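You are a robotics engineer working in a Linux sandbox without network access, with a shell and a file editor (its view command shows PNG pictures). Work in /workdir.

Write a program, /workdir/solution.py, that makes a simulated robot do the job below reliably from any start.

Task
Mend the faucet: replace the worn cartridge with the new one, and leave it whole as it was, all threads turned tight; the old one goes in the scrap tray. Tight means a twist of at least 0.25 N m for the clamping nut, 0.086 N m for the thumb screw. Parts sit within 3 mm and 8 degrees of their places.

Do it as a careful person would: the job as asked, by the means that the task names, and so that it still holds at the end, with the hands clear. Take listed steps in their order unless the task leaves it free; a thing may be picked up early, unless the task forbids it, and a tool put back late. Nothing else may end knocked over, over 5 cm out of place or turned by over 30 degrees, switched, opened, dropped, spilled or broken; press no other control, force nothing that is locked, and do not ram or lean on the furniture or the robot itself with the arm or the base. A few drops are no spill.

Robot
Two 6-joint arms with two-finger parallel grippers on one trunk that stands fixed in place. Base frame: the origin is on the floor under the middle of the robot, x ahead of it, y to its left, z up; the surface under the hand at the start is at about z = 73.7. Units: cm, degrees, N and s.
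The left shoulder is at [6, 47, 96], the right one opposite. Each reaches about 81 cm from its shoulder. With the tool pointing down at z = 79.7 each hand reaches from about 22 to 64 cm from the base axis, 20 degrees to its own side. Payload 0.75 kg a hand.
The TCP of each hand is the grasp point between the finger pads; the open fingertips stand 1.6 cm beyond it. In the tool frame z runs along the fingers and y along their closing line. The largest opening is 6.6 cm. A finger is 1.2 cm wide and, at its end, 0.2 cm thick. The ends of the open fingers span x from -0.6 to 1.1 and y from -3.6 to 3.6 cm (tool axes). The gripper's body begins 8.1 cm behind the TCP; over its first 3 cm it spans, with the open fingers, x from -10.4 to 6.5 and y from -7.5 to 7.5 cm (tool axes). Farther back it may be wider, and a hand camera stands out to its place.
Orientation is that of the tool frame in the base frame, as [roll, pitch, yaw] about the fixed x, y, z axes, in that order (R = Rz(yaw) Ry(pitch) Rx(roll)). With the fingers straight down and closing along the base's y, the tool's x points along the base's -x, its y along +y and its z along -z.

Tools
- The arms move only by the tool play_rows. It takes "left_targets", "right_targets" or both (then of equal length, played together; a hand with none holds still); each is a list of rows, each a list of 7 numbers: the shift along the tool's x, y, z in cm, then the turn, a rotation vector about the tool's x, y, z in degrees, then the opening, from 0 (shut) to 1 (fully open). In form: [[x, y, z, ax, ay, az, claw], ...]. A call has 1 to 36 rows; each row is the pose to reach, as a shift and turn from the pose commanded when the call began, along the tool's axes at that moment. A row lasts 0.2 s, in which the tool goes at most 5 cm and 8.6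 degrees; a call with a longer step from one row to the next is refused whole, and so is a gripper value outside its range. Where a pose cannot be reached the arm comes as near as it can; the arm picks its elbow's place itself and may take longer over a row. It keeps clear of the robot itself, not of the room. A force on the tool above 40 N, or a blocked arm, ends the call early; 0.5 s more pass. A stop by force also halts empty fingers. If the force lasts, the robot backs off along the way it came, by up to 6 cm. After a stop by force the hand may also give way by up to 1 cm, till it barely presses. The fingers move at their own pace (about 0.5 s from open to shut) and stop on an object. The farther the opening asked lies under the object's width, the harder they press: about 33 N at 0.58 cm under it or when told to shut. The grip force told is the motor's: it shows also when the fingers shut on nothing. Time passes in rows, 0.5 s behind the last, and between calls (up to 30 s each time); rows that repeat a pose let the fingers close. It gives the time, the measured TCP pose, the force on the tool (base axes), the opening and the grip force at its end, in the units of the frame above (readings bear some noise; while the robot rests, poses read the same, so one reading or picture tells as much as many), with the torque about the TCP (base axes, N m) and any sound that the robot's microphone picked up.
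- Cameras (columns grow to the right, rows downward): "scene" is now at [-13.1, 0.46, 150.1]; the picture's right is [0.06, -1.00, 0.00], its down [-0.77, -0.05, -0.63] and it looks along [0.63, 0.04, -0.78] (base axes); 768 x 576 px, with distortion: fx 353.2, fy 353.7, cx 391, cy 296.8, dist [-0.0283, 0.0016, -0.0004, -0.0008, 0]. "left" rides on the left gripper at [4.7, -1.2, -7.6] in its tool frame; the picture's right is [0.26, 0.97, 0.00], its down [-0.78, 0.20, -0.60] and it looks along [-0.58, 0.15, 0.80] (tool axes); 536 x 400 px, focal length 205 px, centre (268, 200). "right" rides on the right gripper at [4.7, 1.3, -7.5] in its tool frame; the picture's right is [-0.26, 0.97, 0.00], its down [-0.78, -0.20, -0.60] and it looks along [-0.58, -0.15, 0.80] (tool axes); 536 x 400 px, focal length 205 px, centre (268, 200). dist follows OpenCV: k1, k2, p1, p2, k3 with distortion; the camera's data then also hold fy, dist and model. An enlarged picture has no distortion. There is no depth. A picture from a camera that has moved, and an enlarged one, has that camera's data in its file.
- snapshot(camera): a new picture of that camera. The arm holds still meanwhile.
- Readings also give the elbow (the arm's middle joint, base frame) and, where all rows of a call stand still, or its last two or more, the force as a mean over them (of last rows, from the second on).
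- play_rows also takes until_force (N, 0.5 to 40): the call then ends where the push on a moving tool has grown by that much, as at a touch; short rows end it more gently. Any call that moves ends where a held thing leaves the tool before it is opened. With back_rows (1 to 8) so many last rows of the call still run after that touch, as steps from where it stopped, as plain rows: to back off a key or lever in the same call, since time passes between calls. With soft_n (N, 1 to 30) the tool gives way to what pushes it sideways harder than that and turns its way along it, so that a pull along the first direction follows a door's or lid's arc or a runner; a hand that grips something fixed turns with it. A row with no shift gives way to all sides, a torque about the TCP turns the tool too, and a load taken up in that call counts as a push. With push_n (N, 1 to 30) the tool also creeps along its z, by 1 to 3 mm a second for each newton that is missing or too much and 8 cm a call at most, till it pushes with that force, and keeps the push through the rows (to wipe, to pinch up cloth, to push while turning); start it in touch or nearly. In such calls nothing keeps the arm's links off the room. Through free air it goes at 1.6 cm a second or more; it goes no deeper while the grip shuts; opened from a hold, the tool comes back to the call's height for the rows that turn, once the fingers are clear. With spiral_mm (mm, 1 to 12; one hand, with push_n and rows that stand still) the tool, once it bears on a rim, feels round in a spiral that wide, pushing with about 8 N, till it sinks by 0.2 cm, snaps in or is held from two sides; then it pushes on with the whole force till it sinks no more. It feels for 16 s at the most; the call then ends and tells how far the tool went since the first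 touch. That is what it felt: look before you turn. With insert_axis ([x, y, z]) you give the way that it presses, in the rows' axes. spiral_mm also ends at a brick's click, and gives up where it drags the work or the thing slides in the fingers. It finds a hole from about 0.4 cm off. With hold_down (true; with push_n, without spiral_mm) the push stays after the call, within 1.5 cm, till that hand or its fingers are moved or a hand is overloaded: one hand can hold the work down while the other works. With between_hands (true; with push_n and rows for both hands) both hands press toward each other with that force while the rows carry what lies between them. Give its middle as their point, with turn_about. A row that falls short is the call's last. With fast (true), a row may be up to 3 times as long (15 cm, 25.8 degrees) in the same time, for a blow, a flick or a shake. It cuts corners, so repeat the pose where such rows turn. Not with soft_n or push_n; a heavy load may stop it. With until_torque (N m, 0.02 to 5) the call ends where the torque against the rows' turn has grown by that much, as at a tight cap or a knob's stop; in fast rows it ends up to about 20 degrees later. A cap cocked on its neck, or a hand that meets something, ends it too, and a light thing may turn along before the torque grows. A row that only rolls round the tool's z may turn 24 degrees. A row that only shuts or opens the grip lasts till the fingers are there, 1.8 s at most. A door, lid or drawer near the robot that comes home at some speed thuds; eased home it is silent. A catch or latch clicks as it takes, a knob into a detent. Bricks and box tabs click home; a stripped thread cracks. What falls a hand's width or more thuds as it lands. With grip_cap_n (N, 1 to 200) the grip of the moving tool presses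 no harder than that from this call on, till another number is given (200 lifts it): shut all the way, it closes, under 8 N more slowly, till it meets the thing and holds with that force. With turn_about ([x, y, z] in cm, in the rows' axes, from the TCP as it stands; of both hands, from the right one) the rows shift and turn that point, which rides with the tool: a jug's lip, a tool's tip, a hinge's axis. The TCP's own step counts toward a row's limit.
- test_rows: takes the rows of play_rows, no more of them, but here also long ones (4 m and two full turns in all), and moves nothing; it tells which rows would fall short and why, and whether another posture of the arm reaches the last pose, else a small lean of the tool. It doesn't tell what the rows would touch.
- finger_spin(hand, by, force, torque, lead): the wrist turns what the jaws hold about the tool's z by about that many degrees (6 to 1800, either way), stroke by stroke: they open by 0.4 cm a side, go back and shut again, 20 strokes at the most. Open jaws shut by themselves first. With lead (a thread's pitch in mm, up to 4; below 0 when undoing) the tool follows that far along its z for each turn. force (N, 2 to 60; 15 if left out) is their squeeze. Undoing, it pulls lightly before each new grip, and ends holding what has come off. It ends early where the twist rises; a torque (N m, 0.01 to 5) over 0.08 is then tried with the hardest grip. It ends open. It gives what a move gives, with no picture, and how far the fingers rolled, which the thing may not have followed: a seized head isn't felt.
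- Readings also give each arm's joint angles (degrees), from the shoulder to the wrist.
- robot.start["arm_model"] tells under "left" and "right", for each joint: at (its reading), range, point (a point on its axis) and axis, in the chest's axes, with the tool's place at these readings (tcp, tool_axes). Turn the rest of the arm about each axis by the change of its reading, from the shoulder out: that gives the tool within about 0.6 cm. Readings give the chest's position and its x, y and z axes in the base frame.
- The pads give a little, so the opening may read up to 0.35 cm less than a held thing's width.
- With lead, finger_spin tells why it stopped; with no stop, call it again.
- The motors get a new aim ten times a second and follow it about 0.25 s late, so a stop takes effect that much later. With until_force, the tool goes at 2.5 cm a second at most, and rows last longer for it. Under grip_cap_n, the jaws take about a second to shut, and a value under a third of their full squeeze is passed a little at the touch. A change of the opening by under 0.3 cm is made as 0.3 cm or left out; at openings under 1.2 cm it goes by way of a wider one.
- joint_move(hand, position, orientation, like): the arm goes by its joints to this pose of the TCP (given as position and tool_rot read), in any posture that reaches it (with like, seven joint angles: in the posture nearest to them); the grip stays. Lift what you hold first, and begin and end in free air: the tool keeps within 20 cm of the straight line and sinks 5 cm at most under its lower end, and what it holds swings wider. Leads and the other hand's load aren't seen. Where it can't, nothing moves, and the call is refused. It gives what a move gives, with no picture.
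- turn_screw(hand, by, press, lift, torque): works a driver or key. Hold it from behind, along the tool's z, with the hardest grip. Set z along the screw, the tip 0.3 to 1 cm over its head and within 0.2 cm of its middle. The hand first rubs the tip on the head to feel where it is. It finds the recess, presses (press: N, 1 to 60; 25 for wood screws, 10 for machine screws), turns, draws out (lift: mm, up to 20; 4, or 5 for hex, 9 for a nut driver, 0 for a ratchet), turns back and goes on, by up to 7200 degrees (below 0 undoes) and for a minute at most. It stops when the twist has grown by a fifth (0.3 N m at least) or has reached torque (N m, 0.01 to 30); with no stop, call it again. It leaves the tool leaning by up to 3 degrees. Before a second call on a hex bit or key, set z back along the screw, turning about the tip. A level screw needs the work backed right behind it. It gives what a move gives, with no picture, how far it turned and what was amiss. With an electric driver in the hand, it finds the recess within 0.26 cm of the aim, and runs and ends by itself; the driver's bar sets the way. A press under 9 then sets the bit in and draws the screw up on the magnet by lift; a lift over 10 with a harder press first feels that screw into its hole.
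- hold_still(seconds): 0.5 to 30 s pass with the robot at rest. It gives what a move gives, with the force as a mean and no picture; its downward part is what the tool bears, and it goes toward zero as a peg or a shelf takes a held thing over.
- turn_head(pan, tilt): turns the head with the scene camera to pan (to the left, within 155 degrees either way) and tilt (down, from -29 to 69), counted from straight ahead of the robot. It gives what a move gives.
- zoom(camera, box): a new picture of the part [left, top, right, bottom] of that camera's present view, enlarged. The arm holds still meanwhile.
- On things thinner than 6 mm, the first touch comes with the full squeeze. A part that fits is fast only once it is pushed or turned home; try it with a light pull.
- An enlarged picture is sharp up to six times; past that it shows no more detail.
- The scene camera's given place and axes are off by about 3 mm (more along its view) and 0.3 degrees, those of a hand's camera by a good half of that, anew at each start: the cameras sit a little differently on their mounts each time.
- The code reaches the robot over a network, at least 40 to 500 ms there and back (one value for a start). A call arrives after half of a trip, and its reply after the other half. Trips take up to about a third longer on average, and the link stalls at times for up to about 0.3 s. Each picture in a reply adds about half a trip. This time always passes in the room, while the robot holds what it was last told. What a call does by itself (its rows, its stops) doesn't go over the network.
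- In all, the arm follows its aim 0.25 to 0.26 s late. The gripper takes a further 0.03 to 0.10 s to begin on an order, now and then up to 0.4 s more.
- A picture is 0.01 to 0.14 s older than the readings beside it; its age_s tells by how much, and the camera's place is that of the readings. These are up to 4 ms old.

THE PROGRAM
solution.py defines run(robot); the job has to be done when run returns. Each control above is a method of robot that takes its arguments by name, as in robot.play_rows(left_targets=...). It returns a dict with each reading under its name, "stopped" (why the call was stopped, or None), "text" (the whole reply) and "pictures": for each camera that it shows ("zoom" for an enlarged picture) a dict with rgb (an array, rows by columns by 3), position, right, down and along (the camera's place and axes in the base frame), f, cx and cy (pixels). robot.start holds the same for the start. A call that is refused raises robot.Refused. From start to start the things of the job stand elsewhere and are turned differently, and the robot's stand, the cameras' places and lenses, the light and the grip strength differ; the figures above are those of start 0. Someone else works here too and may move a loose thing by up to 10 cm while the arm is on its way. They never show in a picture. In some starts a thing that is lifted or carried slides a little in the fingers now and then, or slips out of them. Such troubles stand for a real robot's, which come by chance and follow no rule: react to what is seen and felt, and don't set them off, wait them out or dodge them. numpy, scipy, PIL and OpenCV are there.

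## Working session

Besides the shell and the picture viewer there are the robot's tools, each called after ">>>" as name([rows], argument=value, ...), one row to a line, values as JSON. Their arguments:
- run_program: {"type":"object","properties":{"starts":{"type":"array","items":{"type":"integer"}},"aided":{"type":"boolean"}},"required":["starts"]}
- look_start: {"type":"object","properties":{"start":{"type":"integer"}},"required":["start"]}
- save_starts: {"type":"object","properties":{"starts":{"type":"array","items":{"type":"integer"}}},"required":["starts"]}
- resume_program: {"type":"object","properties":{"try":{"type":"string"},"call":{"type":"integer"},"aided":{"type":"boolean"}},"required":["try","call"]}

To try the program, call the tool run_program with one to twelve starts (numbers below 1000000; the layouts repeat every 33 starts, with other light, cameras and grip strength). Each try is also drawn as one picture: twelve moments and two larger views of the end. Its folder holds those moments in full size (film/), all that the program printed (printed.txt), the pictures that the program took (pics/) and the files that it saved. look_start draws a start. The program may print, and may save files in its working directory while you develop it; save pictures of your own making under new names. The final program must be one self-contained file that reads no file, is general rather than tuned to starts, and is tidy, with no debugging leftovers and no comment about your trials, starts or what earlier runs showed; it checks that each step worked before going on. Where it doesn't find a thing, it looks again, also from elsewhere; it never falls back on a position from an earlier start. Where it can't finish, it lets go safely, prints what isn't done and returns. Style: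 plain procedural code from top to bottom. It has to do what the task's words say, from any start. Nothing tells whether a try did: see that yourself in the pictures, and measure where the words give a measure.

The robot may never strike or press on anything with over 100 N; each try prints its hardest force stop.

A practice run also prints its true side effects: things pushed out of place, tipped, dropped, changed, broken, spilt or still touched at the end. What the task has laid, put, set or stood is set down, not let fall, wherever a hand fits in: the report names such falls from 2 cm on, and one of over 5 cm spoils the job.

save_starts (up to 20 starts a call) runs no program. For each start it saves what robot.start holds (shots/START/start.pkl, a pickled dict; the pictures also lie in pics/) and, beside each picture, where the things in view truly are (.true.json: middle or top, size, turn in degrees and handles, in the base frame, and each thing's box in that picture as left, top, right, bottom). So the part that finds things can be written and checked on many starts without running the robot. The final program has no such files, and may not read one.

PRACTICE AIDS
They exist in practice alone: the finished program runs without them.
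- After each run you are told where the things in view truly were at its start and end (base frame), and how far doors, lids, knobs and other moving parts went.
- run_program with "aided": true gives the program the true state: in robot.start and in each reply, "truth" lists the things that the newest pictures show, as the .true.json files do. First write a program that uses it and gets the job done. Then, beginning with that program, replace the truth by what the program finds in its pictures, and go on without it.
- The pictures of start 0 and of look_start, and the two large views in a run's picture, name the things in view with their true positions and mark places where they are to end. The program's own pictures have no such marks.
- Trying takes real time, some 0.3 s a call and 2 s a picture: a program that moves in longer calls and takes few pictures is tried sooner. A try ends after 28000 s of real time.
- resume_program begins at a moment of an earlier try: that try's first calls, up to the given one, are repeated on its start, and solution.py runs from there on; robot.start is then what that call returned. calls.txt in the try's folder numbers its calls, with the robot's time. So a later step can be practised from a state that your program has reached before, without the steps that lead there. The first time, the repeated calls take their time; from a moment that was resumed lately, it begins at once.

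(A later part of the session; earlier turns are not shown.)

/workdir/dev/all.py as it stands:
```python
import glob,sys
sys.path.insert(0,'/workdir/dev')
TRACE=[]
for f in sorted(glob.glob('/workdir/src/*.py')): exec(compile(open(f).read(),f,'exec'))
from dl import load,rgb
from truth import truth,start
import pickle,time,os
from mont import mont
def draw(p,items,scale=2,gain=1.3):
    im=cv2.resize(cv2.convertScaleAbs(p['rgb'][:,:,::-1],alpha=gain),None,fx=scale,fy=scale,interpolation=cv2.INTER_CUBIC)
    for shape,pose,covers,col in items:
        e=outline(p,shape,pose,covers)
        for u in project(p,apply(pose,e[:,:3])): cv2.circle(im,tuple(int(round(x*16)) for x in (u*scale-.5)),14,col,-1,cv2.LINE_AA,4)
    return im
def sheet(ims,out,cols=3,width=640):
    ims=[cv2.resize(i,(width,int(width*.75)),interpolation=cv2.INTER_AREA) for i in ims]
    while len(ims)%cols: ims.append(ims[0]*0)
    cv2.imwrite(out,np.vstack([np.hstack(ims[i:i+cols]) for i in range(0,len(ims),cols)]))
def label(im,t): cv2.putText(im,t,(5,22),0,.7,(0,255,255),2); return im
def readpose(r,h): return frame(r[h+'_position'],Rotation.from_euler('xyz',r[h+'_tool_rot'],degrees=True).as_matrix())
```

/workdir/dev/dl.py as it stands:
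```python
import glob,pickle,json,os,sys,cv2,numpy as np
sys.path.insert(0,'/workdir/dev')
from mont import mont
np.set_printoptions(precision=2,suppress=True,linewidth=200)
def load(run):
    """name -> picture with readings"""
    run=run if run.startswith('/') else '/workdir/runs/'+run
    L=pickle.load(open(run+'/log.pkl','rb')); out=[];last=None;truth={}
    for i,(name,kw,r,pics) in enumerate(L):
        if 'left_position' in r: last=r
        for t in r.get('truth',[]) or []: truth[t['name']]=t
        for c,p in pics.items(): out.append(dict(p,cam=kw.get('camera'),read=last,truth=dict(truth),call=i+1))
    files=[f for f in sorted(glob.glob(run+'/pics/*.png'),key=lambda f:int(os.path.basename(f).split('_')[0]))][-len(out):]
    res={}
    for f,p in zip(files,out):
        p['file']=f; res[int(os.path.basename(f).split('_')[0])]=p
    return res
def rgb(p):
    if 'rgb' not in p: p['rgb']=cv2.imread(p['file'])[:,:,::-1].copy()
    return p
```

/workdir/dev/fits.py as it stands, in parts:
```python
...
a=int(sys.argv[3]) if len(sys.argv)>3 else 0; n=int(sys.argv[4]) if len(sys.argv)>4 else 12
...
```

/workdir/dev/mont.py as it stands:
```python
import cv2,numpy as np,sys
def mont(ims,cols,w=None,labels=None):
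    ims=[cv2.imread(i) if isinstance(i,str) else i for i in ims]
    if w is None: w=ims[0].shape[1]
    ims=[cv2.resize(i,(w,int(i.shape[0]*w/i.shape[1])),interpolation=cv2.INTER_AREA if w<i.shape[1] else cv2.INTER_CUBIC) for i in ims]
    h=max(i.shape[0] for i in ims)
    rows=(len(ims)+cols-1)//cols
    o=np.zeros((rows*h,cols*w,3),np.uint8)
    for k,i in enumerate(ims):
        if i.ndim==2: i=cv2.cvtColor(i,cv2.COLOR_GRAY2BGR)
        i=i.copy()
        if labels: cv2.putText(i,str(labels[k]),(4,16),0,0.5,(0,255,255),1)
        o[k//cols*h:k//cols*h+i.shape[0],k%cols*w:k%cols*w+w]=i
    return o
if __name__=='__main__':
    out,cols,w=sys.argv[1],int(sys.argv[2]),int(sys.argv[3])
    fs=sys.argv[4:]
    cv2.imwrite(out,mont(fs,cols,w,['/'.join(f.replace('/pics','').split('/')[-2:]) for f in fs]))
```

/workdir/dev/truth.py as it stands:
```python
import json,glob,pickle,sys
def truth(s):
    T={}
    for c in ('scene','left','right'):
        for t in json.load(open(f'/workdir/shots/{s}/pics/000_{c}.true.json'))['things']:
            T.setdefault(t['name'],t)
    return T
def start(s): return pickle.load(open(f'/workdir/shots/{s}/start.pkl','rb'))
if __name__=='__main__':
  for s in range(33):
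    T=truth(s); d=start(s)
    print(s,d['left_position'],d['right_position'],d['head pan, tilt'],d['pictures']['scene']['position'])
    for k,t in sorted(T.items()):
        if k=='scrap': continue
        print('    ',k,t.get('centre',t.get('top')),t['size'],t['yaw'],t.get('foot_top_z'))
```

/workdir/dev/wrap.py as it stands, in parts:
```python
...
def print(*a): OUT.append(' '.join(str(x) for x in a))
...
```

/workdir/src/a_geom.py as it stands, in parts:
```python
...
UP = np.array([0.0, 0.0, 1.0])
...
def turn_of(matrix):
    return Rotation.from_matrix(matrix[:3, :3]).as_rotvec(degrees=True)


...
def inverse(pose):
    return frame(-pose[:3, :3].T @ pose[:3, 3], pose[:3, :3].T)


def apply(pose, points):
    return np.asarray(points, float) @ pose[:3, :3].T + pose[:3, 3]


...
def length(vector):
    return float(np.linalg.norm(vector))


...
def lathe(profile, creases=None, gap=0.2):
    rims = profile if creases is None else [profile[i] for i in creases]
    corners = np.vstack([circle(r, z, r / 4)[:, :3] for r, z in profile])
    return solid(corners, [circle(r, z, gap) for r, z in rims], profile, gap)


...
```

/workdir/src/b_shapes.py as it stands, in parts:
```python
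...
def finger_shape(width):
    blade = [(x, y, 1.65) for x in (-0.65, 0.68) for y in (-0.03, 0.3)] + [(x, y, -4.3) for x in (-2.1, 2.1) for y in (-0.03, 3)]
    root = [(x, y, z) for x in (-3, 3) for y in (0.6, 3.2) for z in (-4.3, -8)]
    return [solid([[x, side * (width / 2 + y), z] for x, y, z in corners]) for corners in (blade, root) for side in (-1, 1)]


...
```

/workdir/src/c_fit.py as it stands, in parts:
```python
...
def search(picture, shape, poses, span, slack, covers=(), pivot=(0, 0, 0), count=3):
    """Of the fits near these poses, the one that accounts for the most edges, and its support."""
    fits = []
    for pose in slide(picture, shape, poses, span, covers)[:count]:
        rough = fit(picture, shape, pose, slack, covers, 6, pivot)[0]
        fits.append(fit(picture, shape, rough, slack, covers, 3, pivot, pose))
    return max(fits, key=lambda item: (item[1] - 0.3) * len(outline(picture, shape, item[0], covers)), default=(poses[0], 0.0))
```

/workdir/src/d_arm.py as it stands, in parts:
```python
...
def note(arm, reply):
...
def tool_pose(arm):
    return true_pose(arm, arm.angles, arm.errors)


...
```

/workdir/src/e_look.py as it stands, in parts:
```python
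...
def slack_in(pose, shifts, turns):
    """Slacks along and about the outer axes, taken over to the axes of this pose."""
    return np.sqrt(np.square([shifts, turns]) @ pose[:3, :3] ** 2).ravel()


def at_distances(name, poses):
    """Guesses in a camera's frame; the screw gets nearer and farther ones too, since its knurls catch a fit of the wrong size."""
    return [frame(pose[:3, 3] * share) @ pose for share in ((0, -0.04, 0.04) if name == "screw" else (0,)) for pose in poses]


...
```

```bash
cd /workdir && grep -n "MISHAP" runs/051_start3/dev.txt | head -3; awk '/checkpoint .* install/{f=1} f{print}' runs/051_start3/dev.txt | cut -c1-190 | head -60
```

```text
66:[109] MISHAP something holds the hand up
80:[127] MISHAP the screw is no longer where it was
98:[153] MISHAP the screw has swung round in the fingers
== checkpoint 81 install screw
   loose screw 0.70 [39.16 39.55 74.39] change [-0.08 -0.03  0.32] [0.14 0.16 0.68]
   loose screw 0.61 [39.2  39.56 74.32] change [ 0.03  0.   -0.07] [-2.71 -2.91 -0.38]
[90] grasp screw t 180.0 [40.4  40.91 75.06] z [-22.06 -24.27] yaw 47.6 F [-7.85, -0.22, 4.55] T [-0.14, 0.28, -0.09] w 1.64 33.0
   hold screw 0.58 [ 1.06 -0.02  1.62] change [-0.   -0.01 -0.02] [-0.03 -0.15  0.04]
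     true thumb screw [38.4, 39.7, 77.0] 139.0 90 [76.0, 78.1]
   hold screw 0.80 [ 1.04 -0.02  1.66] change [-0.02  0.01  0.03] [ 0.05 -0.08  0.01]
   hole 0.64 [-0.06 -0.05 -0.11] [-0.34 -3.08 -0.41]
      down 0 0 [-0.04 -0.03  0.78] [0.6, -1.8, 3.8] [39.0, 16.2, 93.7]
      down 0 0 [-0.03  0.02  0.19] [0.4, -2.8, 5.5] [39.1, 16.3, 93.1]
      down 0 0 [-0.01  0.02  0.18] [-2.1, -3.1, 11.7] [39.1, 16.3, 93.1]
   hold screw 0.49 [ 0.03 -0.38  1.  ] change [-1.01 -0.36 -0.66] [2.54 7.53 0.57]
   insert screw 0 1.39
     true thumb screw [39.1, 16.3, 93.1] -148.0 0 [91.8, 94.3]
   hold screw 0.52 [-0.27 -0.7   1.33] change [-0.3  -0.32  0.34] [ 2.09 -0.79  0.47]
   settle 2 [ 0.63 -0.04  0.08]
   settle 3 [ 0.61 -0.04  0.09]
Trying again: something holds the hand up
[109] MISHAP something holds the hand up
== checkpoint 109 install screw
   hold screw 0.44 [-0.48 -0.95  1.73] change [-0.21 -0.24  0.4 ] [ 1.51 -0.01  0.75]
      down 0 0 [-0.01 -0.04  0.49] [-3.5, 0.5, 4.3] [30.7, 36.4, 75.3]
      down 0 0 [-0.1  -0.11  0.07] [-3.1, 0.5, 4.6] [30.6, 36.3, 74.8]
      down 0 0 [-0.12  0.08 -0.32] [-5.4, 0.7, 4.0] [30.6, 36.5, 74.4]
      down 0 0 [-0.04  0.01 -0.65] [-6.5, 1.0, 5.0] [30.6, 36.4, 74.1]
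      down 0 0 [-0.03 -0.01 -0.75] [-7.7, 2.4, 13.3] [30.6, 36.4, 74.0]
set down screw [32.97 36.49 73.4 ] over -0.7472570844547448 tilt 90.104983696431
     true thumb screw [30.6, 36.4, 74.0] 130.0 90 [73.0, 75.1]
== checkpoint 120 install screw
   loose screw 0.49 [31.09 36.24 73.36] change [-1.88 -0.25 -0.03] [-3.16  9.36 -1.06]
   loose screw 0.34 [30.74 36.01 72.78] change [-0.35 -0.23 -0.58] [-0.4  -0.24 -0.87]
Trying again: the screw is no longer where it was
[127] MISHAP the screw is no longer where it was
== checkpoint 127 install screw
   spots [(0.3, array([31.  , 36.5 , 73.26])), (0.4, array([ 25.5 , -11.5 ,  73.26])), (0.38, array([ 29.5 , -16.  ,  73.26])), (0.09, array([50.5 , 34.5 , 73.26])), (0.09, array([55.  , 37.
   match screw 0.66 [30.66 36.24 74.38]
located screw [30.66 36.24 74.38] tilt 90.5655486936121
     true thumb screw [30.6, 36.4, 74.0] 130.0 90 [73.0, 75.1]
   loose screw 0.67 [31.37 36.38 74.4 ] change [0.7  0.13 0.02] [-0.77 -1.46  0.63]
   loose screw 0.63 [31.4  36.35 74.3 ] change [ 0.03 -0.03 -0.1 ] [-1.52 -1.38 -0.28]
[142] grasp screw t 270.4 [32.71 37.48 75.04] z [-28.33 -23.5 ] yaw 39.8 F [-4.15, -0.11, -0.88] T [0.09, -0.3, 0.18] w 1.64 33.4
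   hold screw 0.61 [ 0.9  -0.03  1.67] change [ 0.05  0.   -0.01] [-0.22  0.05  0.06]
     true thumb screw [30.5, 36.3, 76.9] 128.0 90 [75.8, 77.9]
   hold screw 0.81 [ 0.9  -0.02  1.68] change [-0.01  0.    0.01] [-0.06 -0.09  0.13]
   hole 0.65 [-0.1  -0.03 -0.06] [-0.28 -3.29 -0.35]
      down 0 0 [ 0.01 -0.01  0.86] [1.6, -2.1, 3.9] [39.0, 16.3, 93.7]
      down 0 0 [ 0.03 -0.01  0.18] [0.5, -0.9, 4.8] [39.1, 16.3, 93.1]
      down 0 0 [0.05 0.   0.17] [-2.3, -3.4, 11.2] [39.1, 16.3, 93.1]
   hold screw 0.46 [ 0.24 -0.43  0.55] change [-0.66 -0.41 -1.14] [ 1.81 12.39  1.43]
Trying again: the screw has swung round in the fingers
[153] MISHAP the screw has swung round in the fingers
== checkpoint 153 install screw
   [154] play_rows stopped in row 6 (left hand): the held thing left the tool; the commanded pose is now the  ['heard: thud']
Trying again: the screw slipped out of the fingers
[155] MISHAP the screw slipped out of the fingers
== checkpoint 155 install screw
   seat screw 0.25 [-0.05 -0.09  3.  ] [-0.34 -2.77 -0.01] [0.22 0.03 0.1  0.1  0.14 0.14 0.11 0.11 0.05 0.05 0.05 0.05 0.11 0.11 0.11 0.21]
     true thumb screw [-5.6, 37.2, 74.0] 3.0 90 [73.0, 75.1]
   spots [(0.38, array([ 25.  , -10.5 ,  73.26])), (0.05, array([46.  ,  9.5 , 79.39])), (0.05, array([45.5 ,  9.  , 79.39])), (0.06, array([52.  , 35.5 , 73.26])), (0.1, array([57.5 , 39.  
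   match screw 0.23 [ 23.14 -11.88  73.37]
```

```bash
cd /workdir && grep -B14 -m1 "MISHAP" runs/051_start48/dev.txt | cut -c1-190; echo; awk '/checkpoint .* install/{f=1} f{print}' runs/051_start4/dev.txt | grep -v "down" | cut -c1-170 | head -42
```

```text
   sight 0.64 [-0.03 -0.01  0.03 -0.13 -0.05  0.06] [-0.02 -0.01  0.02 -0.1  -0.03  0.06]
[264] grasp screw t 426.9 [54.38  6.27 96.38] z [ 30.32 -17.79] yaw -31.3 F [13.86, -11.44, -0.27] T [-0.04, 0.13, 0.01] w 1.65 31.2
[265] pulled 1 0.84 t 428.3 [54.43  6.31 97.22] z [ 30.3  -17.55] yaw -31.0 F [3.9, -3.3, -5.9] T [-0.13, -0.22, 0.03] w 1.65 31.4
     true thumb screw [55.3, 6.3, 95.5] 179.0 0 [94.2, 96.7]
   hold screw 0.70 [ 0.85 -0.03  2.05] change [ 0.07 -0.03 -0.15] [ 0.07 -0.02  0.13]
     true thumb screw [55.2, 6.4, 97.3] 179.0 0 [96.0, 98.5]
   hold screw 0.70 [ 0.83 -0.02  2.09] change [-0.02  0.02  0.04] [-0.2  -0.11  0.16]
      down 0 0 [0.27 0.01 0.39] [3.0, 0.2, 2.6] [66.7, 27.9, 76.0]
      down 0 0 [ 0.1   0.06 -0.02] [-6.4, 1.3, 6.4] [66.6, 28.0, 75.6]
      down 0 0 [ 0.37 -0.02 -0.03] [-18.4, 2.9, 9.0] [66.8, 27.9, 75.6]
set down screw [66.37 27.48 75.06] over -0.03003619366104715 tilt 75.43371466079789
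     true thumb screw [66.8, 27.9, 75.6] -12.0 76 [74.1, 77.1]
== checkpoint 277 install screw
Trying again: the screw lies out of reach
[277] MISHAP the screw lies out of reach

== checkpoint 108 install screw
   loose screw 0.63 [ 31.93 -37.22  74.12] change [ 0.07 -0.14  0.12] [-0.2   0.02 -0.61]
   loose screw 0.62 [ 31.89 -37.23  74.12] change [-0.04 -0.01 -0.01] [-0.56  1.12  0.23]
[120] grasp screw t 216.2 [ 32.72 -38.94  75.15] z [-12.49  34.36] yaw -69.3 F [-0.41, -0.04, -2.31] T [-0.16, -0.18, -0.16] w 1.63 31.8
   hold screw 0.60 [0.83 0.02 1.81] change [ 0.03  0.21 -0.19] [-0.82 -0.23 -0.32]
     true thumb screw [32.3, -37.3, 77.5] -159.0 90 [76.2, 78.7]
   hold screw 0.82 [0.8  0.02 1.86] change [-0.02 -0.    0.05] [ 0.02 -0.06 -0.01]
   hole 0.61 [-0.03  0.08  0.03] [ 0.43 -3.2  -1.1 ]
   settle 2 [-0.27 -0.07 -0.28]
   hold screw 0.74 [0.88 0.03 1.74] change [ 0.07  0.01 -0.12] [-0.3   4.75  0.16]
   insert screw 0 1.00
     true thumb screw [46.6, -1.8, 94.0] 30.0 4 [92.7, 95.3]
   hold screw 0.81 [0.86 0.02 1.77] change [-0.02 -0.01  0.03] [-0.05  0.67  0.08]
   hold screw 0.72 [0.88 0.02 1.74] change [ 0.02  0.   -0.03] [-0.09  1.19 -0.16]
   insert screw 1 1.02
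     true thumb screw [46.6, -1.7, 94.1] 30.0 1 [92.8, 95.3]
   hold screw 0.75 [0.89 0.03 1.72] change [ 0.01  0.   -0.02] [-0.04  0.31 -0.08]
   hold screw 0.74 [0.87 0.02 1.75] change [-0.02 -0.    0.03] [ 0.11 -0.01  0.12]
   insert screw 2 1.14
     true thumb screw [46.5, -1.5, 94.2] 30.0 1 [92.9, 95.4]
   hold screw 0.75 [0.89 0.03 1.72] change [ 0.01  0.01 -0.04] [-0.08 -0.04 -0.22]
   hold screw 0.65 [0.9  0.03 1.7 ] change [ 0.01 -0.   -0.02] [-0.16  0.52  0.25]
   insert screw 3 0.94
     true thumb screw [46.6, -1.8, 94.0] 30.0 0 [92.7, 95.2]
   hold screw 0.78 [0.88 0.02 1.73] change [-0.02 -0.01  0.04] [ 0.01 -0.02 -0.05]
   hold screw 0.69 [0.9  0.03 1.68] change [ 0.02  0.01 -0.05] [ 0.1   0.77 -0.18]
   insert screw 4 0.98
     true thumb screw [46.5, -1.7, 94.0] 30.0 0 [92.8, 95.3]
   hold screw 0.78 [0.89 0.02 1.7 ] change [-0.01 -0.01  0.02] [-0.13 -0.01  0.21]
   hold screw 0.74 [0.9  0.02 1.75] change [0.01 0.   0.05] [-0.05  2.07 -0.  ]
   insert screw 5 1.09
     true thumb screw [46.9, -1.6, 94.2] 30.0 0 [92.9, 95.4]
   hold screw 0.79 [0.9  0.02 1.75] change [ 0.   -0.01 -0.  ] [-0.08  0.37  0.14]
   hold screw 0.46 [0.91 0.04 1.69] change [ 0.01  0.02 -0.05] [-0.12  0.08 -0.05]
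   insert screw 6 0.11
     true thumb screw [46.5, -2.0, 93.2] 28.0 0 [91.9, 94.4]
     true thumb screw [46.5, -2.0, 93.2] 28.0 0 [91.9, 94.4]
   seat screw 0.64 [ 0.   -0.01  0.31] [-0.22 -0.1  -0.  ] [0.64 0.64 0.64 0.64 0.21 0.19 0.19 0.3  0.28 0.28 0.13 0.08 0.02 0.02 0.06 0.06]
     true thumb screw [46.5, -2.0, 93.2] 28.0 0 [91.9, 94.4]
== checkpoint 184 remove screw
strokes screw 25 34 134
   sight 0.66 [-0.04 -0.02  0.04 -0.01 -0.07  0.49] [-0.03 -0.02  0.03 -0.01 -0.03  0.36]
```

```bash
cd /workdir && awk '/checkpoint .* install/{f=1} f{print}' runs/051_start4/dev.txt | grep "down\|insert\|hole" | cut -c1-170 | head -52; cat dev/fits.py; python3 dev/fits.py 051_start4 "hol" 3 6
```

```text
   hole 0.61 [-0.03  0.08  0.03] [ 0.43 -3.2  -1.1 ]
      down 0 0 [ 0.02 -0.02  1.06] [-1.0, -0.3, 4.3] [46.5, -1.8, 94.1]
      down 0 0 [0.15 0.08 0.98] [-1.2, -3.0, 10.5] [46.6, -1.8, 94.0]
   insert screw 0 1.00
      down 0 0 [0.06 0.   1.03] [-0.7, 0.3, 6.5] [46.5, -1.7, 94.1]
      down 0 0 [0.1  0.05 1.02] [-0.2, -2.4, 9.0] [46.6, -1.7, 94.1]
   insert screw 1 1.02
      down 0 0 [0.01 0.05 1.16] [2.0, -0.5, 6.6] [46.5, -1.5, 94.2]
      down 0 0 [0.04 0.06 1.14] [1.4, -0.9, 6.6] [46.5, -1.5, 94.2]
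   insert screw 2 1.14
      down 0 0 [-0.08  0.04  0.97] [0.3, -1.3, 5.9] [46.5, -1.8, 94.0]
      down 0 0 [-0.04  0.07  0.94] [-4.0, -3.3, 9.8] [46.6, -1.8, 94.0]
   insert screw 3 0.94
      down 0 0 [ 0.16 -0.05  1.  ] [0.2, -0.7, 4.6] [46.4, -1.8, 94.0]
      down 0 0 [ 0.21 -0.02  0.97] [-1.1, -3.0, 8.8] [46.5, -1.7, 94.0]
   insert screw 4 0.98
      down 0 0 [ 0.14 -0.05  1.13] [-0.2, 1.1, 5.4] [46.8, -1.6, 94.2]
      down 0 0 [ 0.17 -0.    1.12] [-4.8, -4.4, 6.7] [46.9, -1.6, 94.2]
   insert screw 5 1.09
      down 0 0 [-0.08 -0.01  0.69] [0.5, 1.3, 2.8] [46.3, -2.0, 93.8]
      down 0 0 [ 0.01 -0.01  0.09] [-0.6, 0.0, 4.8] [46.5, -2.0, 93.2]
   insert screw 6 0.11
      down 0 0 [ 0.03 -0.01  0.41] [0.0, -1.0, 4.4] [31.4, -37.1, 74.3]
      down 0 0 [ 0.09 -0.03  0.18] [-4.2, -1.1, 14.0] [31.5, -37.1, 74.1]
      down 0 0 [ 0.14 -0.12  0.01] [-8.1, -3.5, 14.7] [31.5, -37.2, 74.1]
      down 0 0 [ 0.19 -0.14 -0.1 ] [-6.8, -4.4, 19.0] [31.6, -37.2, 74.1]
set down screw [ 31.69 -37.14  73.8 ] over -0.09848254591541661 tilt 75.08346025197328
   hole 0.68 [-0.06  0.12 -0.01] [ 0.07 -2.72 -0.56]
      down 0 0 [ 0.03 -0.04  1.09] [0.9, -0.1, 4.4] [46.4, -1.8, 94.0]
      down 0 0 [ 0.08 -0.01  1.08] [2.2, -1.1, 9.3] [46.4, -1.7, 94.0]
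   insert screw 0 1.08
      down 0 0 [ 0.03 -0.1   0.72] [4.2, 0.7, 5.7] [46.4, -1.8, 93.7]
      down 0 0 [ 0.07 -0.11  0.68] [0.9, -2.7, 11.4] [46.4, -1.9, 93.6]
   insert screw 1 0.68
      down 0 0 [ 0.03 -0.07  1.11] [3.3, -1.4, 8.2] [46.4, -1.7, 94.1]
      down 0 0 [ 0.07 -0.07  1.1 ] [-8.3, -8.9, 9.6] [46.5, -1.7, 94.1]
   insert screw 2 1.10
      down 0 0 [-0.08 -0.05  0.73] [3.4, 1.0, 4.6] [46.4, -1.9, 93.7]
      down 0 0 [-0.04 -0.05  0.64] [0.6, -1.6, 10.1] [46.5, -1.9, 93.6]
   insert screw 3 0.64
      down 0 0 [0.03 0.1  1.21] [1.4, 0.9, 5.3] [46.2, -1.6, 94.2]
      down 0 0 [0.04 0.13 1.2 ] [0.7, -1.1, 8.3] [46.2, -1.6, 94.2]
   insert screw 4 1.21
      down 0 0 [-0.01  0.07  1.25] [-0.9, -0.9, 6.3] [46.6, -1.5, 94.2]
      down 0 0 [0.   0.08 1.24] [-13.7, -9.0, 3.1] [46.6, -1.5, 94.2]
   insert screw 5 1.24
      down 0 0 [0.01 0.06 1.08] [3.0, 2.3, 6.1] [46.3, -2.0, 94.0]
      down 0 0 [0.08 0.05 0.51] [3.5, 2.3, 4.4] [46.4, -2.0, 93.4]
      down 0 0 [0.16 0.06 0.23] [4.5, 0.7, 7.6] [46.5, -2.0, 93.2]
      down 0 0 [0.17 0.07 0.22] [7.0, 1.9, 10.7] [46.5, -2.0, 93.2]
   insert screw 6 0.23
"""python3 dev/fits.py run [filter] [first] [count] -> tmp/a.png"""
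exec(open('/workdir/dev/all.py').read())
run=sys.argv[1]; P={p['call']:p for p in load(run).values()}; ims=[]
import re
Fs=[f for f in pickle.load(open(f'/workdir/runs/{run}/fits.pkl','rb')) if re.search(sys.argv[2] if len(sys.argv)>2 else '','%d %s'%f[:2])]
a=int(sys.argv[3]) if len(sys.argv)>3 else 0; n=int(sys.argv[4]) if len(sys.argv)>4 else 12
for c,tag,U,pose in Fs[a:][:n]:
    c=max(k for k in P if k<=c)
    im=cv2.convertScaleAbs(cv2.imread(P[c]['file']),alpha=1.3); im=cv2.resize(im,None,fx=2,fy=2)
    for u in U: cv2.circle(im,tuple(int(round(x*16)) for x in (u*2-.5)),22,(0,255,0),-1,cv2.LINE_AA,4)
    cv2.putText(im,'%d %s'%(c,tag),(5,40),0,1.4,(0,255,255),3); ims.append(im)
print(len(Fs)); sheet(ims,'/workdir/tmp/a.png',min(4,len(ims)),440 if len(ims)>3 else 600)
36
```

View /workdir/tmp/a.png

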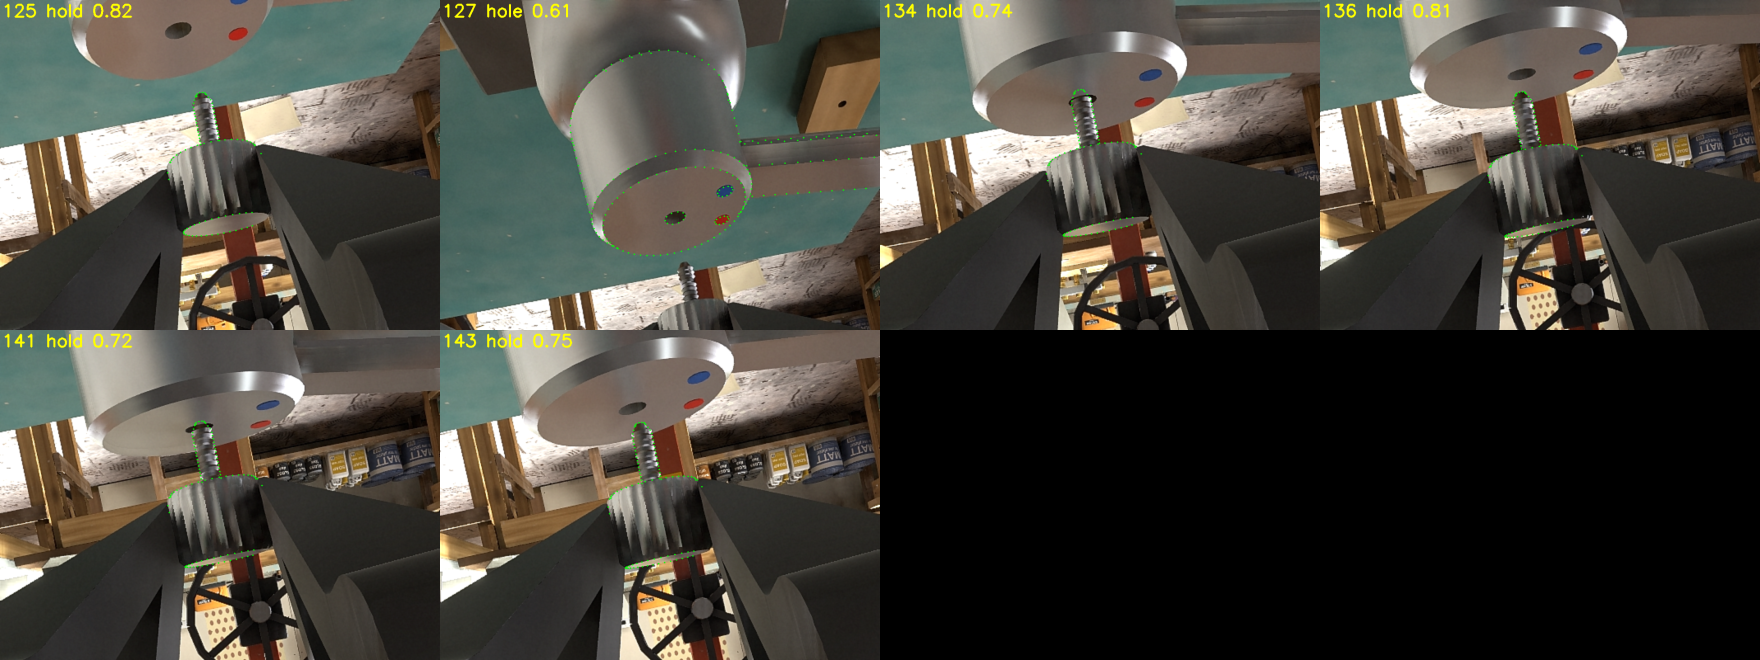

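```bash
cd /workdir && cat > dev/c22.py <<'E'
exec(open('/workdir/dev/all.py').read())
np.set_printoptions(precision=2,suppress=True,linewidth=200)
for run in sys.argv[1:]:
    log=pickle.load(open(f'runs/{run}/log.pkl','rb')); ck=pickle.load(open(f'runs/{run}/check.pkl','rb'))
    Fs=pickle.load(open(f'runs/{run}/fits.pkl','rb'))
    job=pickle.loads(ck[max(ck)]); arm=job.worker
    for k,(c,tag,U,pose) in enumerate(Fs):
        if tag.startswith('hole'):
            hold=Fs[k-1][3]
            r=[l[2] for l in log[:c] if 'left_position' in l[2]][-1]; note(arm,r)
            C=tool_pose(arm)@arm.camera
            T={t['name']:t for t in log[c-1][2]['truth']}
            s=T['thumb screw']; d=T['dome shroud']
            rel=apply(C@hold,UP*0.05)-apply(C@pose,UP*2.406)
            tr_=np.array(s['centre'])-[*d['centre'][:2],d['foot_top_z'][0]-13.4+19.66]
            los=(C@pose)[:3,3]-C[:3,3]; los[2]=0; los/=length(los); h=-job.faucet[:3,0]
            e=tr_-rel
            print(run,c,arm.side,'seen',rel,'true',tr_,'err along los %.2f side %.2f z %.2f'%(e@los,e@np.cross(UP,los),e[2]),'handle los %.2f side %.2f'%(h@los,h@np.cross(UP,los)),s.get('size'),T['faucet lever'].get('size'), 'lever tilt',turn_of(inverse(job.faucet)@C@pose))
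E
python3 dev/c22.py 051_start{26,3,37,4,48,39}
```

```text
051_start26 93 left seen [0.12 0.31 2.43] true [0.   0.1  2.44] err along los 0.24 side 0.02 z 0.01 handle los 0.66 side -0.75 [1.8, 1.8, 2.5] [3.8, 10.4, 3.1] lever tilt [-0.78 -2.91  4.29]
051_start26 155 left seen [0.05 0.18 2.42] true [-0.1   0.    2.44] err along los 0.23 side -0.02 z 0.02 handle los 0.67 side -0.74 [1.8, 1.8, 2.5] [3.8, 10.4, 3.1] lever tilt [-0.68 -2.87 -0.14]
051_start26 214 left seen [-0.05  0.17  2.63] true [-0.2   0.    2.64] err along los 0.22 side -0.03 z 0.01 handle los 0.65 side -0.76 [1.8, 1.8, 2.5] [3.8, 10.4, 3.1] lever tilt [-0.65 -2.76 -0.25]
051_start3 96 left seen [0.   0.09 2.4 ] true [0.   0.1  2.34] err along los 0.00 side 0.01 z -0.06 handle los -0.99 side 0.13 [1.8, 1.8, 2.5] [3.8, 10.4, 3.1] lever tilt [-0.34 -3.08 -0.41]
051_start3 148 left seen [ 0.05 -0.05  2.64] true [0.   0.   2.54] err along los 0.01 side 0.07 z -0.10 handle los -0.99 side 0.13 [1.8, 1.8, 2.5] [3.8, 10.4, 3.1] lever tilt [-0.28 -3.29 -0.35]
051_start37 99 left seen [-0.22 -0.27  2.53] true [-0.2  -0.3   2.54] err along los -0.00 side -0.03 z 0.01 handle los -0.88 side 0.48 [1.8, 1.8, 2.5] [3.8, 10.4, 3.1] lever tilt [ 0.64 -2.86 -1.09]
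051_start37 158 left seen [-0.23 -0.27  2.32] true [-0.2  -0.2   2.24] err along los 0.08 side 0.01 z -0.08 handle los -0.67 side 0.74 [1.8, 1.8, 2.5] [3.8, 10.4, 3.1] lever tilt [ 0.59 -3.02 -1.46]
051_start37 221 left seen [-0.09 -0.27  2.25] true [-0.1  -0.2   2.24] err along los 0.06 side 0.02 z -0.01 handle los -0.38 side 0.92 [1.8, 1.8, 2.5] [3.8, 10.4, 3.1] lever tilt [ 0.22 -3.02 -2.02]
051_start4 127 right seen [-0.04 -0.08  2.44] true [0.   0.2  2.34] err along los 0.26 side 0.13 z -0.10 handle los 0.03 side 1.00 [1.8, 1.8, 2.5] [3.8, 10.4, 3.1] lever tilt [ 0.33 -2.92 -1.36]
051_start4 242 right seen [ 0.05 -0.15  2.27] true [-0.1   0.1   2.24] err along los 0.26 side 0.12 z -0.03 handle los 0.68 side 0.73 [1.8, 1.8, 2.5] [3.8, 10.4, 3.1] lever tilt [ 0.07 -2.72 -0.56]
051_start48 141 left seen [0.01 0.15 2.31] true [0.   0.1  2.34] err along los 0.03 side -0.04 z 0.03 handle los -0.97 side -0.25 [1.8, 1.8, 2.5] [3.8, 10.4, 3.1] lever tilt [-0.11 -3.18  0.81]
051_start48 222 left seen [0.41 0.23 2.34] true [-0.1   0.1   2.14] err along los -0.47 side -0.22 z -0.20 handle los -0.94 side 0.35 [1.8, 1.8, 2.5] [3.8, 10.4, 3.1] lever tilt [-3.41  0.65 -0.72]
051_start39 118 left seen [-0.14  0.09  2.34] true [-0.1   0.    2.34] err along los 0.05 side -0.09 z -0.00 handle los -0.99 side 0.11 [1.8, 1.8, 2.5] [3.8, 10.4, 3.1] lever tilt [ 0.41 -3.71  0.52]
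051_start39 168 left seen [-0.04 -0.12  2.31] true [0.   0.   2.34] err along los 0.10 side 0.08 z 0.03 handle los -0.68 side 0.73 [1.8, 1.8, 2.5] [3.8, 10.4, 3.1] lever tilt [ 0.63 -3.45 -0.62]
051_start39 240 left seen [-0.13 -0.07  2.61] true [-0.1   0.    2.64] err along los 0.06 side 0.04 z 0.03 handle los -0.68 side 0.73 [1.8, 1.8, 2.5] [3.8, 10.4, 3.1] lever tilt [ 0.72 -3.58 -0.86]
051_start39 309 left seen [-0.16 -0.01  2.4 ] true [0.   0.   2.34] err along los 0.16 side 0.03 z -0.06 handle los -0.99 side 0.13 [1.8, 1.8, 2.5] [3.8, 10.4, 3.1] lever tilt [ 0.38 -3.66  0.48]
```

```bash
cd /workdir && grep -B16 -m1 "MISHAP" runs/051_start37/dev.txt | cut -c1-150; echo; grep -B14 "MISHAP" runs/051_start39/dev.txt | cut -c1-150; python3 dev/fits.py 051_start37 "^(2[123].) hol" 0 8; cp tmp/a.png tmp/b.png;  python3 dev/fits.py 051_start39 "^(1[234].) hol" 0 8; python3 -c "
import cv2,numpy as np
cv2.imwrite('tmp/a.png',np.vstack([cv2.imread('tmp/b.png'),cv2.imread('tmp/a.png')]))"
```

```text
   loose screw 0.61 [36.19 53.26 73.86] change [ 0.02 -0.06  0.11] [ 0.52 -1.91 -1.34]
[215] grasp screw t 328.9 [37.46 54.39 74.57] z [-24.36 -21.59] yaw 41.8 F [3.45, 1.05, -1.11] T [0.1, -0.02, -0.04] w 1.67 33.5
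   hold screw 0.62 [ 0.97 -0.02  1.57] change [-0.02 -0.01  0.03] [ 0.27 -0.03 -0.09]
     true thumb screw [36.1, 53.8, 77.3] 132.0 90 [76.3, 78.4]
   hold screw 0.70 [ 0.99 -0.01  1.72] change [0.02 0.01 0.14] [ 0.   -0.01  0.14]
   hole 0.63 [0.12 0.26 0.13] [ 0.22 -3.02 -2.02]
      down 0 0 [-0.02 -0.06  1.04] [0.8, -2.0, 4.2] [34.2, 31.5, 94.3]
      down 0 0 [ 0.01 -0.13  0.34] [1.1, -2.3, 3.7] [34.2, 31.5, 93.6]
      down 0 0 [ 0.03 -0.13  0.26] [0.6, -3.9, 15.9] [34.2, 31.5, 93.5]
   hold screw 0.59 [ 0.28 -0.56  0.51] change [-0.72 -0.55 -1.2 ] [2.61 4.71 1.38]
   insert screw 0 1.53
     true thumb screw [34.2, 31.5, 93.5] 146.0 0 [92.2, 94.8]
   hold screw 0.67 [ 0.47 -0.8   0.1 ] change [ 0.19 -0.24 -0.41] [ 0.35 -0.23  1.42]
   settle 2 [ 0.3  -0.86  0.2 ]
   settle 3 [ 0.34 -0.69  0.21]
Trying again: something holds the hand up
[233] MISHAP something holds the hand up

   insert screw 0 1.10
     true thumb screw [45.2, 5.2, 94.8] 86.0 1 [93.5, 96.0]
   hold screw 0.54 [ 0.88 -0.02  1.85] change [-0.01  0.    0.02] [-0.06  0.14  0.03]
   settle 6 [0.09 0.05 0.15]
      down 0 0 [0.1  0.07 1.31] [1.5, -1.3, 4.5] [45.1, 5.4, 95.0]
      down 0 0 [-0.08 -0.11  0.7 ] [0.3, -1.8, 3.6] [45.0, 5.3, 94.3]
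      down 0 0 [ 0.06 -0.01  0.14] [-2.8, 3.1, 4.9] [45.0, 5.4, 93.9]
   hold screw 0.44 [ 0.04 -0.63  1.05] change [-0.84 -0.62 -0.8 ] [ 3.76 11.23  1.32]
   insert screw 1 1.30
     true thumb screw [45.0, 5.4, 93.9] 86.0 0 [92.6, 95.1]
   hold screw 0.52 [ 0.15 -0.65  0.57] change [ 0.11 -0.02 -0.48] [-0.65 -0.78  1.22]
   settle 2 [-0.63 -0.58 -0.09]
   settle 3 [-0.63 -0.58 -0.07]
Trying again: something holds the hand up
[143] MISHAP something holds the hand up
--
   hold screw 0.50 [-0.59  0.04  1.85] change [-0.24  0.04  0.33] [ 0.02 -0.26 -0.04]
   insert screw 8 1.53
     true thumb screw [45.0, 5.4, 93.8] -32.0 0 [92.6, 95.1]
   hold screw 0.51 [-0.32 -0.01  1.43] change [ 0.27 -0.05 -0.42] [ 0.07  0.15 -0.07]
   settle 6 [ 0.13  0.12 -0.03]
      down 0 0 [0.21 0.09 1.55] [1.2, -2.2, 11.9] [45.0, 5.4, 93.9]
   hold screw 0.51 [-0.26  0.03  1.36] change [ 0.07  0.04 -0.07] [-0.29  0.16 -0.06]
   insert screw 9 1.53
     true thumb screw [45.0, 5.4, 93.9] -28.0 0 [92.6, 95.1]
   hold screw 0.52 [-0.39  0.07  1.61] change [-0.14  0.04  0.25] [ 0.01 -0.01  0.  ]
   settle 2 [-0.47 -0.25 -0.08]
   settle 3 [-0.47 -0.28 -0.11]
   [421] joint_move stopped (left hand): the held thing left the tool; the commanded pose is now the measured  []
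Trying again: something holds the hand up
[421] MISHAP something holds the hand up
== checkpoint 421 install screw
   seat screw 0.60 [0.01 0.   0.3 ] [ 0.22  0.33 -0.  ] [0.6  0.59 0.59 0.59 0.38 0.2  0.24 0.24 0.18 0.17 0.17 0.04 0.01 0.01 0.04 0.04]
     true thumb screw [45.0, 5.4, 93.9] -55.0 0 [92.6, 95.1]
strokes screw 10 -88 22
   sight 0.59 [ 0.02 -0.04 -0.05 -0.05 -0.09 -0.36] [ 0.01 -0.03 -0.04 -0.04 -0.07 -0.31]
   settle 2 [-0.5  -0.12 -0.32]
   settle 3 [-0.38  0.07 -0.65]
Trying again: something holds the hand up
[435] MISHAP something holds the hand up
5
5
```

View /workdir/tmp/a.png

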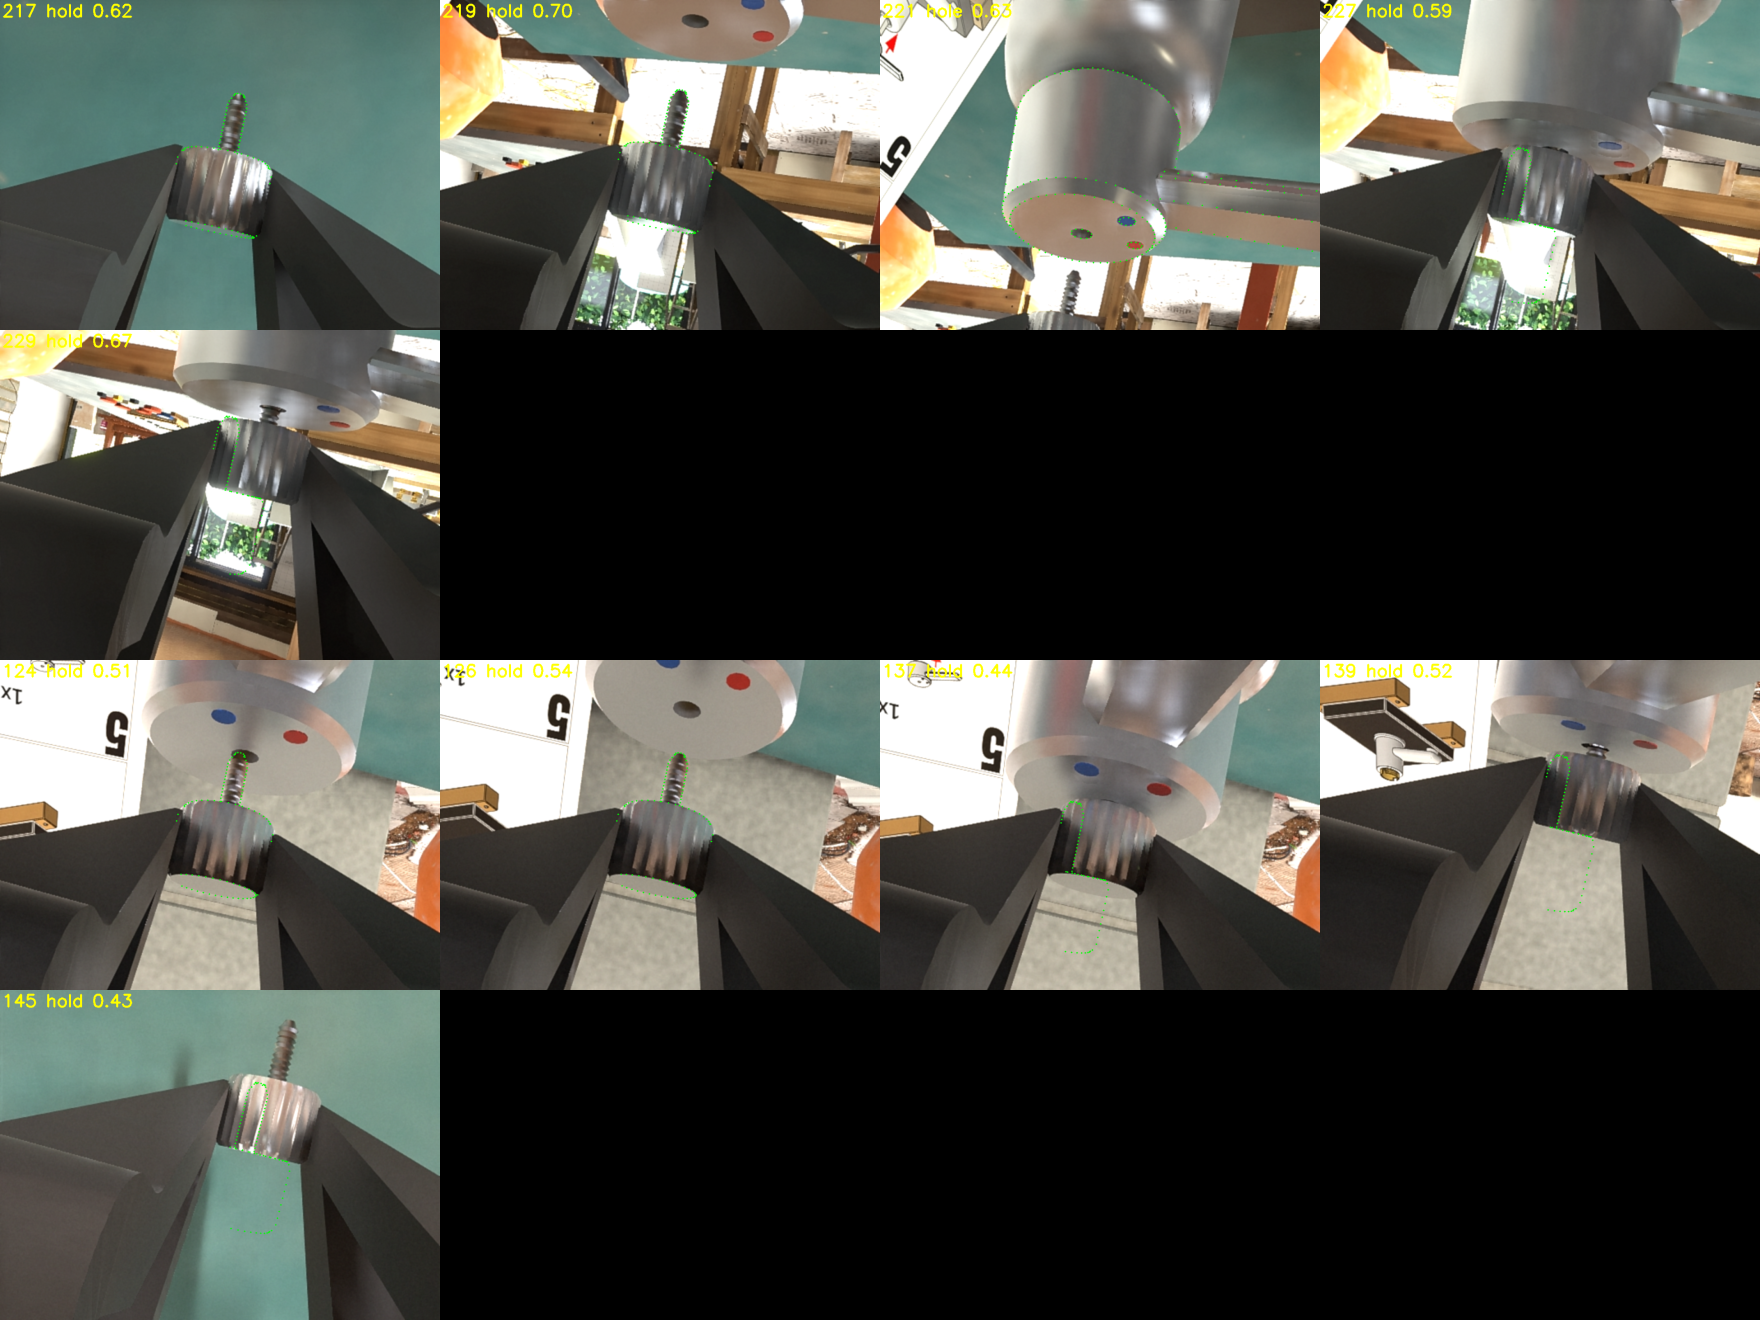

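```bash
cd /workdir && cat > dev/c23.py <<'E'
exec(open('/workdir/dev/all.py').read())
np.set_printoptions(precision=3,suppress=True,linewidth=200)
D=[]
for run in ['051_start%d'%s for s in (26,3,37,4,48,39)]:
    P={p['call']:p for p in load(run).values()}
    log=pickle.load(open(f'runs/{run}/log.pkl','rb')); ck=pickle.load(open(f'runs/{run}/check.pkl','rb'))
    Fs=pickle.load(open(f'runs/{run}/fits.pkl','rb'))
    job=pickle.loads(ck[max(ck)]); arm=job.worker
    for k,(c,tag,U,pose) in enumerate(Fs):
        if tag.startswith('hole') and (run,c)!=('051_start48',222):
            r=[l[2] for l in log[:c] if 'left_position' in l[2]][-1]; note(arm,r)
            C=tool_pose(arm)@arm.camera
            T={t['name']:t for t in log[c-1][2]['truth']}
            s=T['thumb screw']; d=T['dome shroud']
            tr_=np.array(s['centre'])-[*d['centre'][:2],d['foot_top_z'][0]-13.4+19.66]
            D.append((rgb(dict(P[Fs[k-1][0]])),Fs[k-1][3],arm.camera,arm.width,C,apply(C@pose,UP*2.406),tr_,-job.faucet[:3,0]))
top=pickle.load(open('tmp/screwholds.pkl','rb'))[::3]
for r,ch,L,rs in [(0.88,0.09,1.2,0.18),(0.9,0.1,1.2,0.18),(0.9,0.1,1.25,0.18),(0.89,0.1,1.25,0.19),(0.88,0.09,1.25,0.18),(0.88,0.09,1.28,0.19),(0.9,0.1,1.3,0.19)]:
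    shape=[lathe([(0.8,0),(r,ch),(r,1.3-ch),(0.8,1.3)],[0,3],0.12),lathe([(0.09,-L),(rs,0.18-L),(rs,0)],[0],0.06)]
    A=[];b=[];S=[]
    for p,hold,cam,w,C,hole,tr_,h in D:
        cov=[(finger_shape(w),inverse(cam))]; known=cam@hold
        q,s=search(p,shape,at_distances('screw',[hold]),30,slack_in(known,[0.3,0.15,0.3],[1.5,3,3]),cov,apply(inverse(known),UP))
        e=tr_-(apply(C@q,UP*0.05)-hole); los=hole-C[:3,3]; los[2]=0; los/=length(los)
        A+=[[los[i],h[i]] for i in (0,1)]; b+=list(e[:2]); S.append(s)
    x,res,*_=np.linalg.lstsq(np.array(A),np.array(b),rcond=None)
    E=[]
    for run,c,p,cam,prior,w in top:
        q,s=search(p,shape,at_distances('screw',[inverse(cam)@prior]),24,slack_in(prior,[0.3,0.15,0.3],[1.5,1,3]),[(finger_shape(w),inverse(cam))],apply(inverse(prior),UP))
        E.append([*((cam@q-prior)@[0,0,-1.2,1])[:3],s])
    print(r,ch,L,rs,'bias,droop',x,'rms %.3f'%np.sqrt(res[0]/len(b)),'support %.3f'%np.mean(S),'top',np.median(E,0))
E
python3 dev/c23.py; python3 dev/fits.py 051_start48 "hole" 0 8
```

```text
0.88 0.09 1.2 0.18 bias,droop [0.15  0.097] rms 0.055 support 0.722 top [ 0.017 -0.021 -0.045  0.74 ]
0.9 0.1 1.2 0.18 bias,droop [0.138 0.097] rms 0.061 support 0.717 top [ 0.014 -0.014 -0.048  0.772]
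0.9 0.1 1.25 0.18 bias,droop [0.112 0.094] rms 0.085 support 0.661 top [ 0.019 -0.014 -0.017  0.729]
0.89 0.1 1.25 0.19 bias,droop [0.153 0.083] rms 0.055 support 0.623 top [ 0.015 -0.01  -0.027  0.745]
0.88 0.09 1.25 0.18 bias,droop [0.157 0.106] rms 0.064 support 0.667 top [ 0.029 -0.021 -0.046  0.716]
0.88 0.09 1.28 0.19 bias,droop [0.153 0.122] rms 0.088 support 0.617 top [ 0.033 -0.018 -0.051  0.735]
0.9 0.1 1.3 0.19 bias,droop [0.144 0.107] rms 0.097 support 0.606 top [ 0.019 -0.014 -0.058  0.727]
2
```

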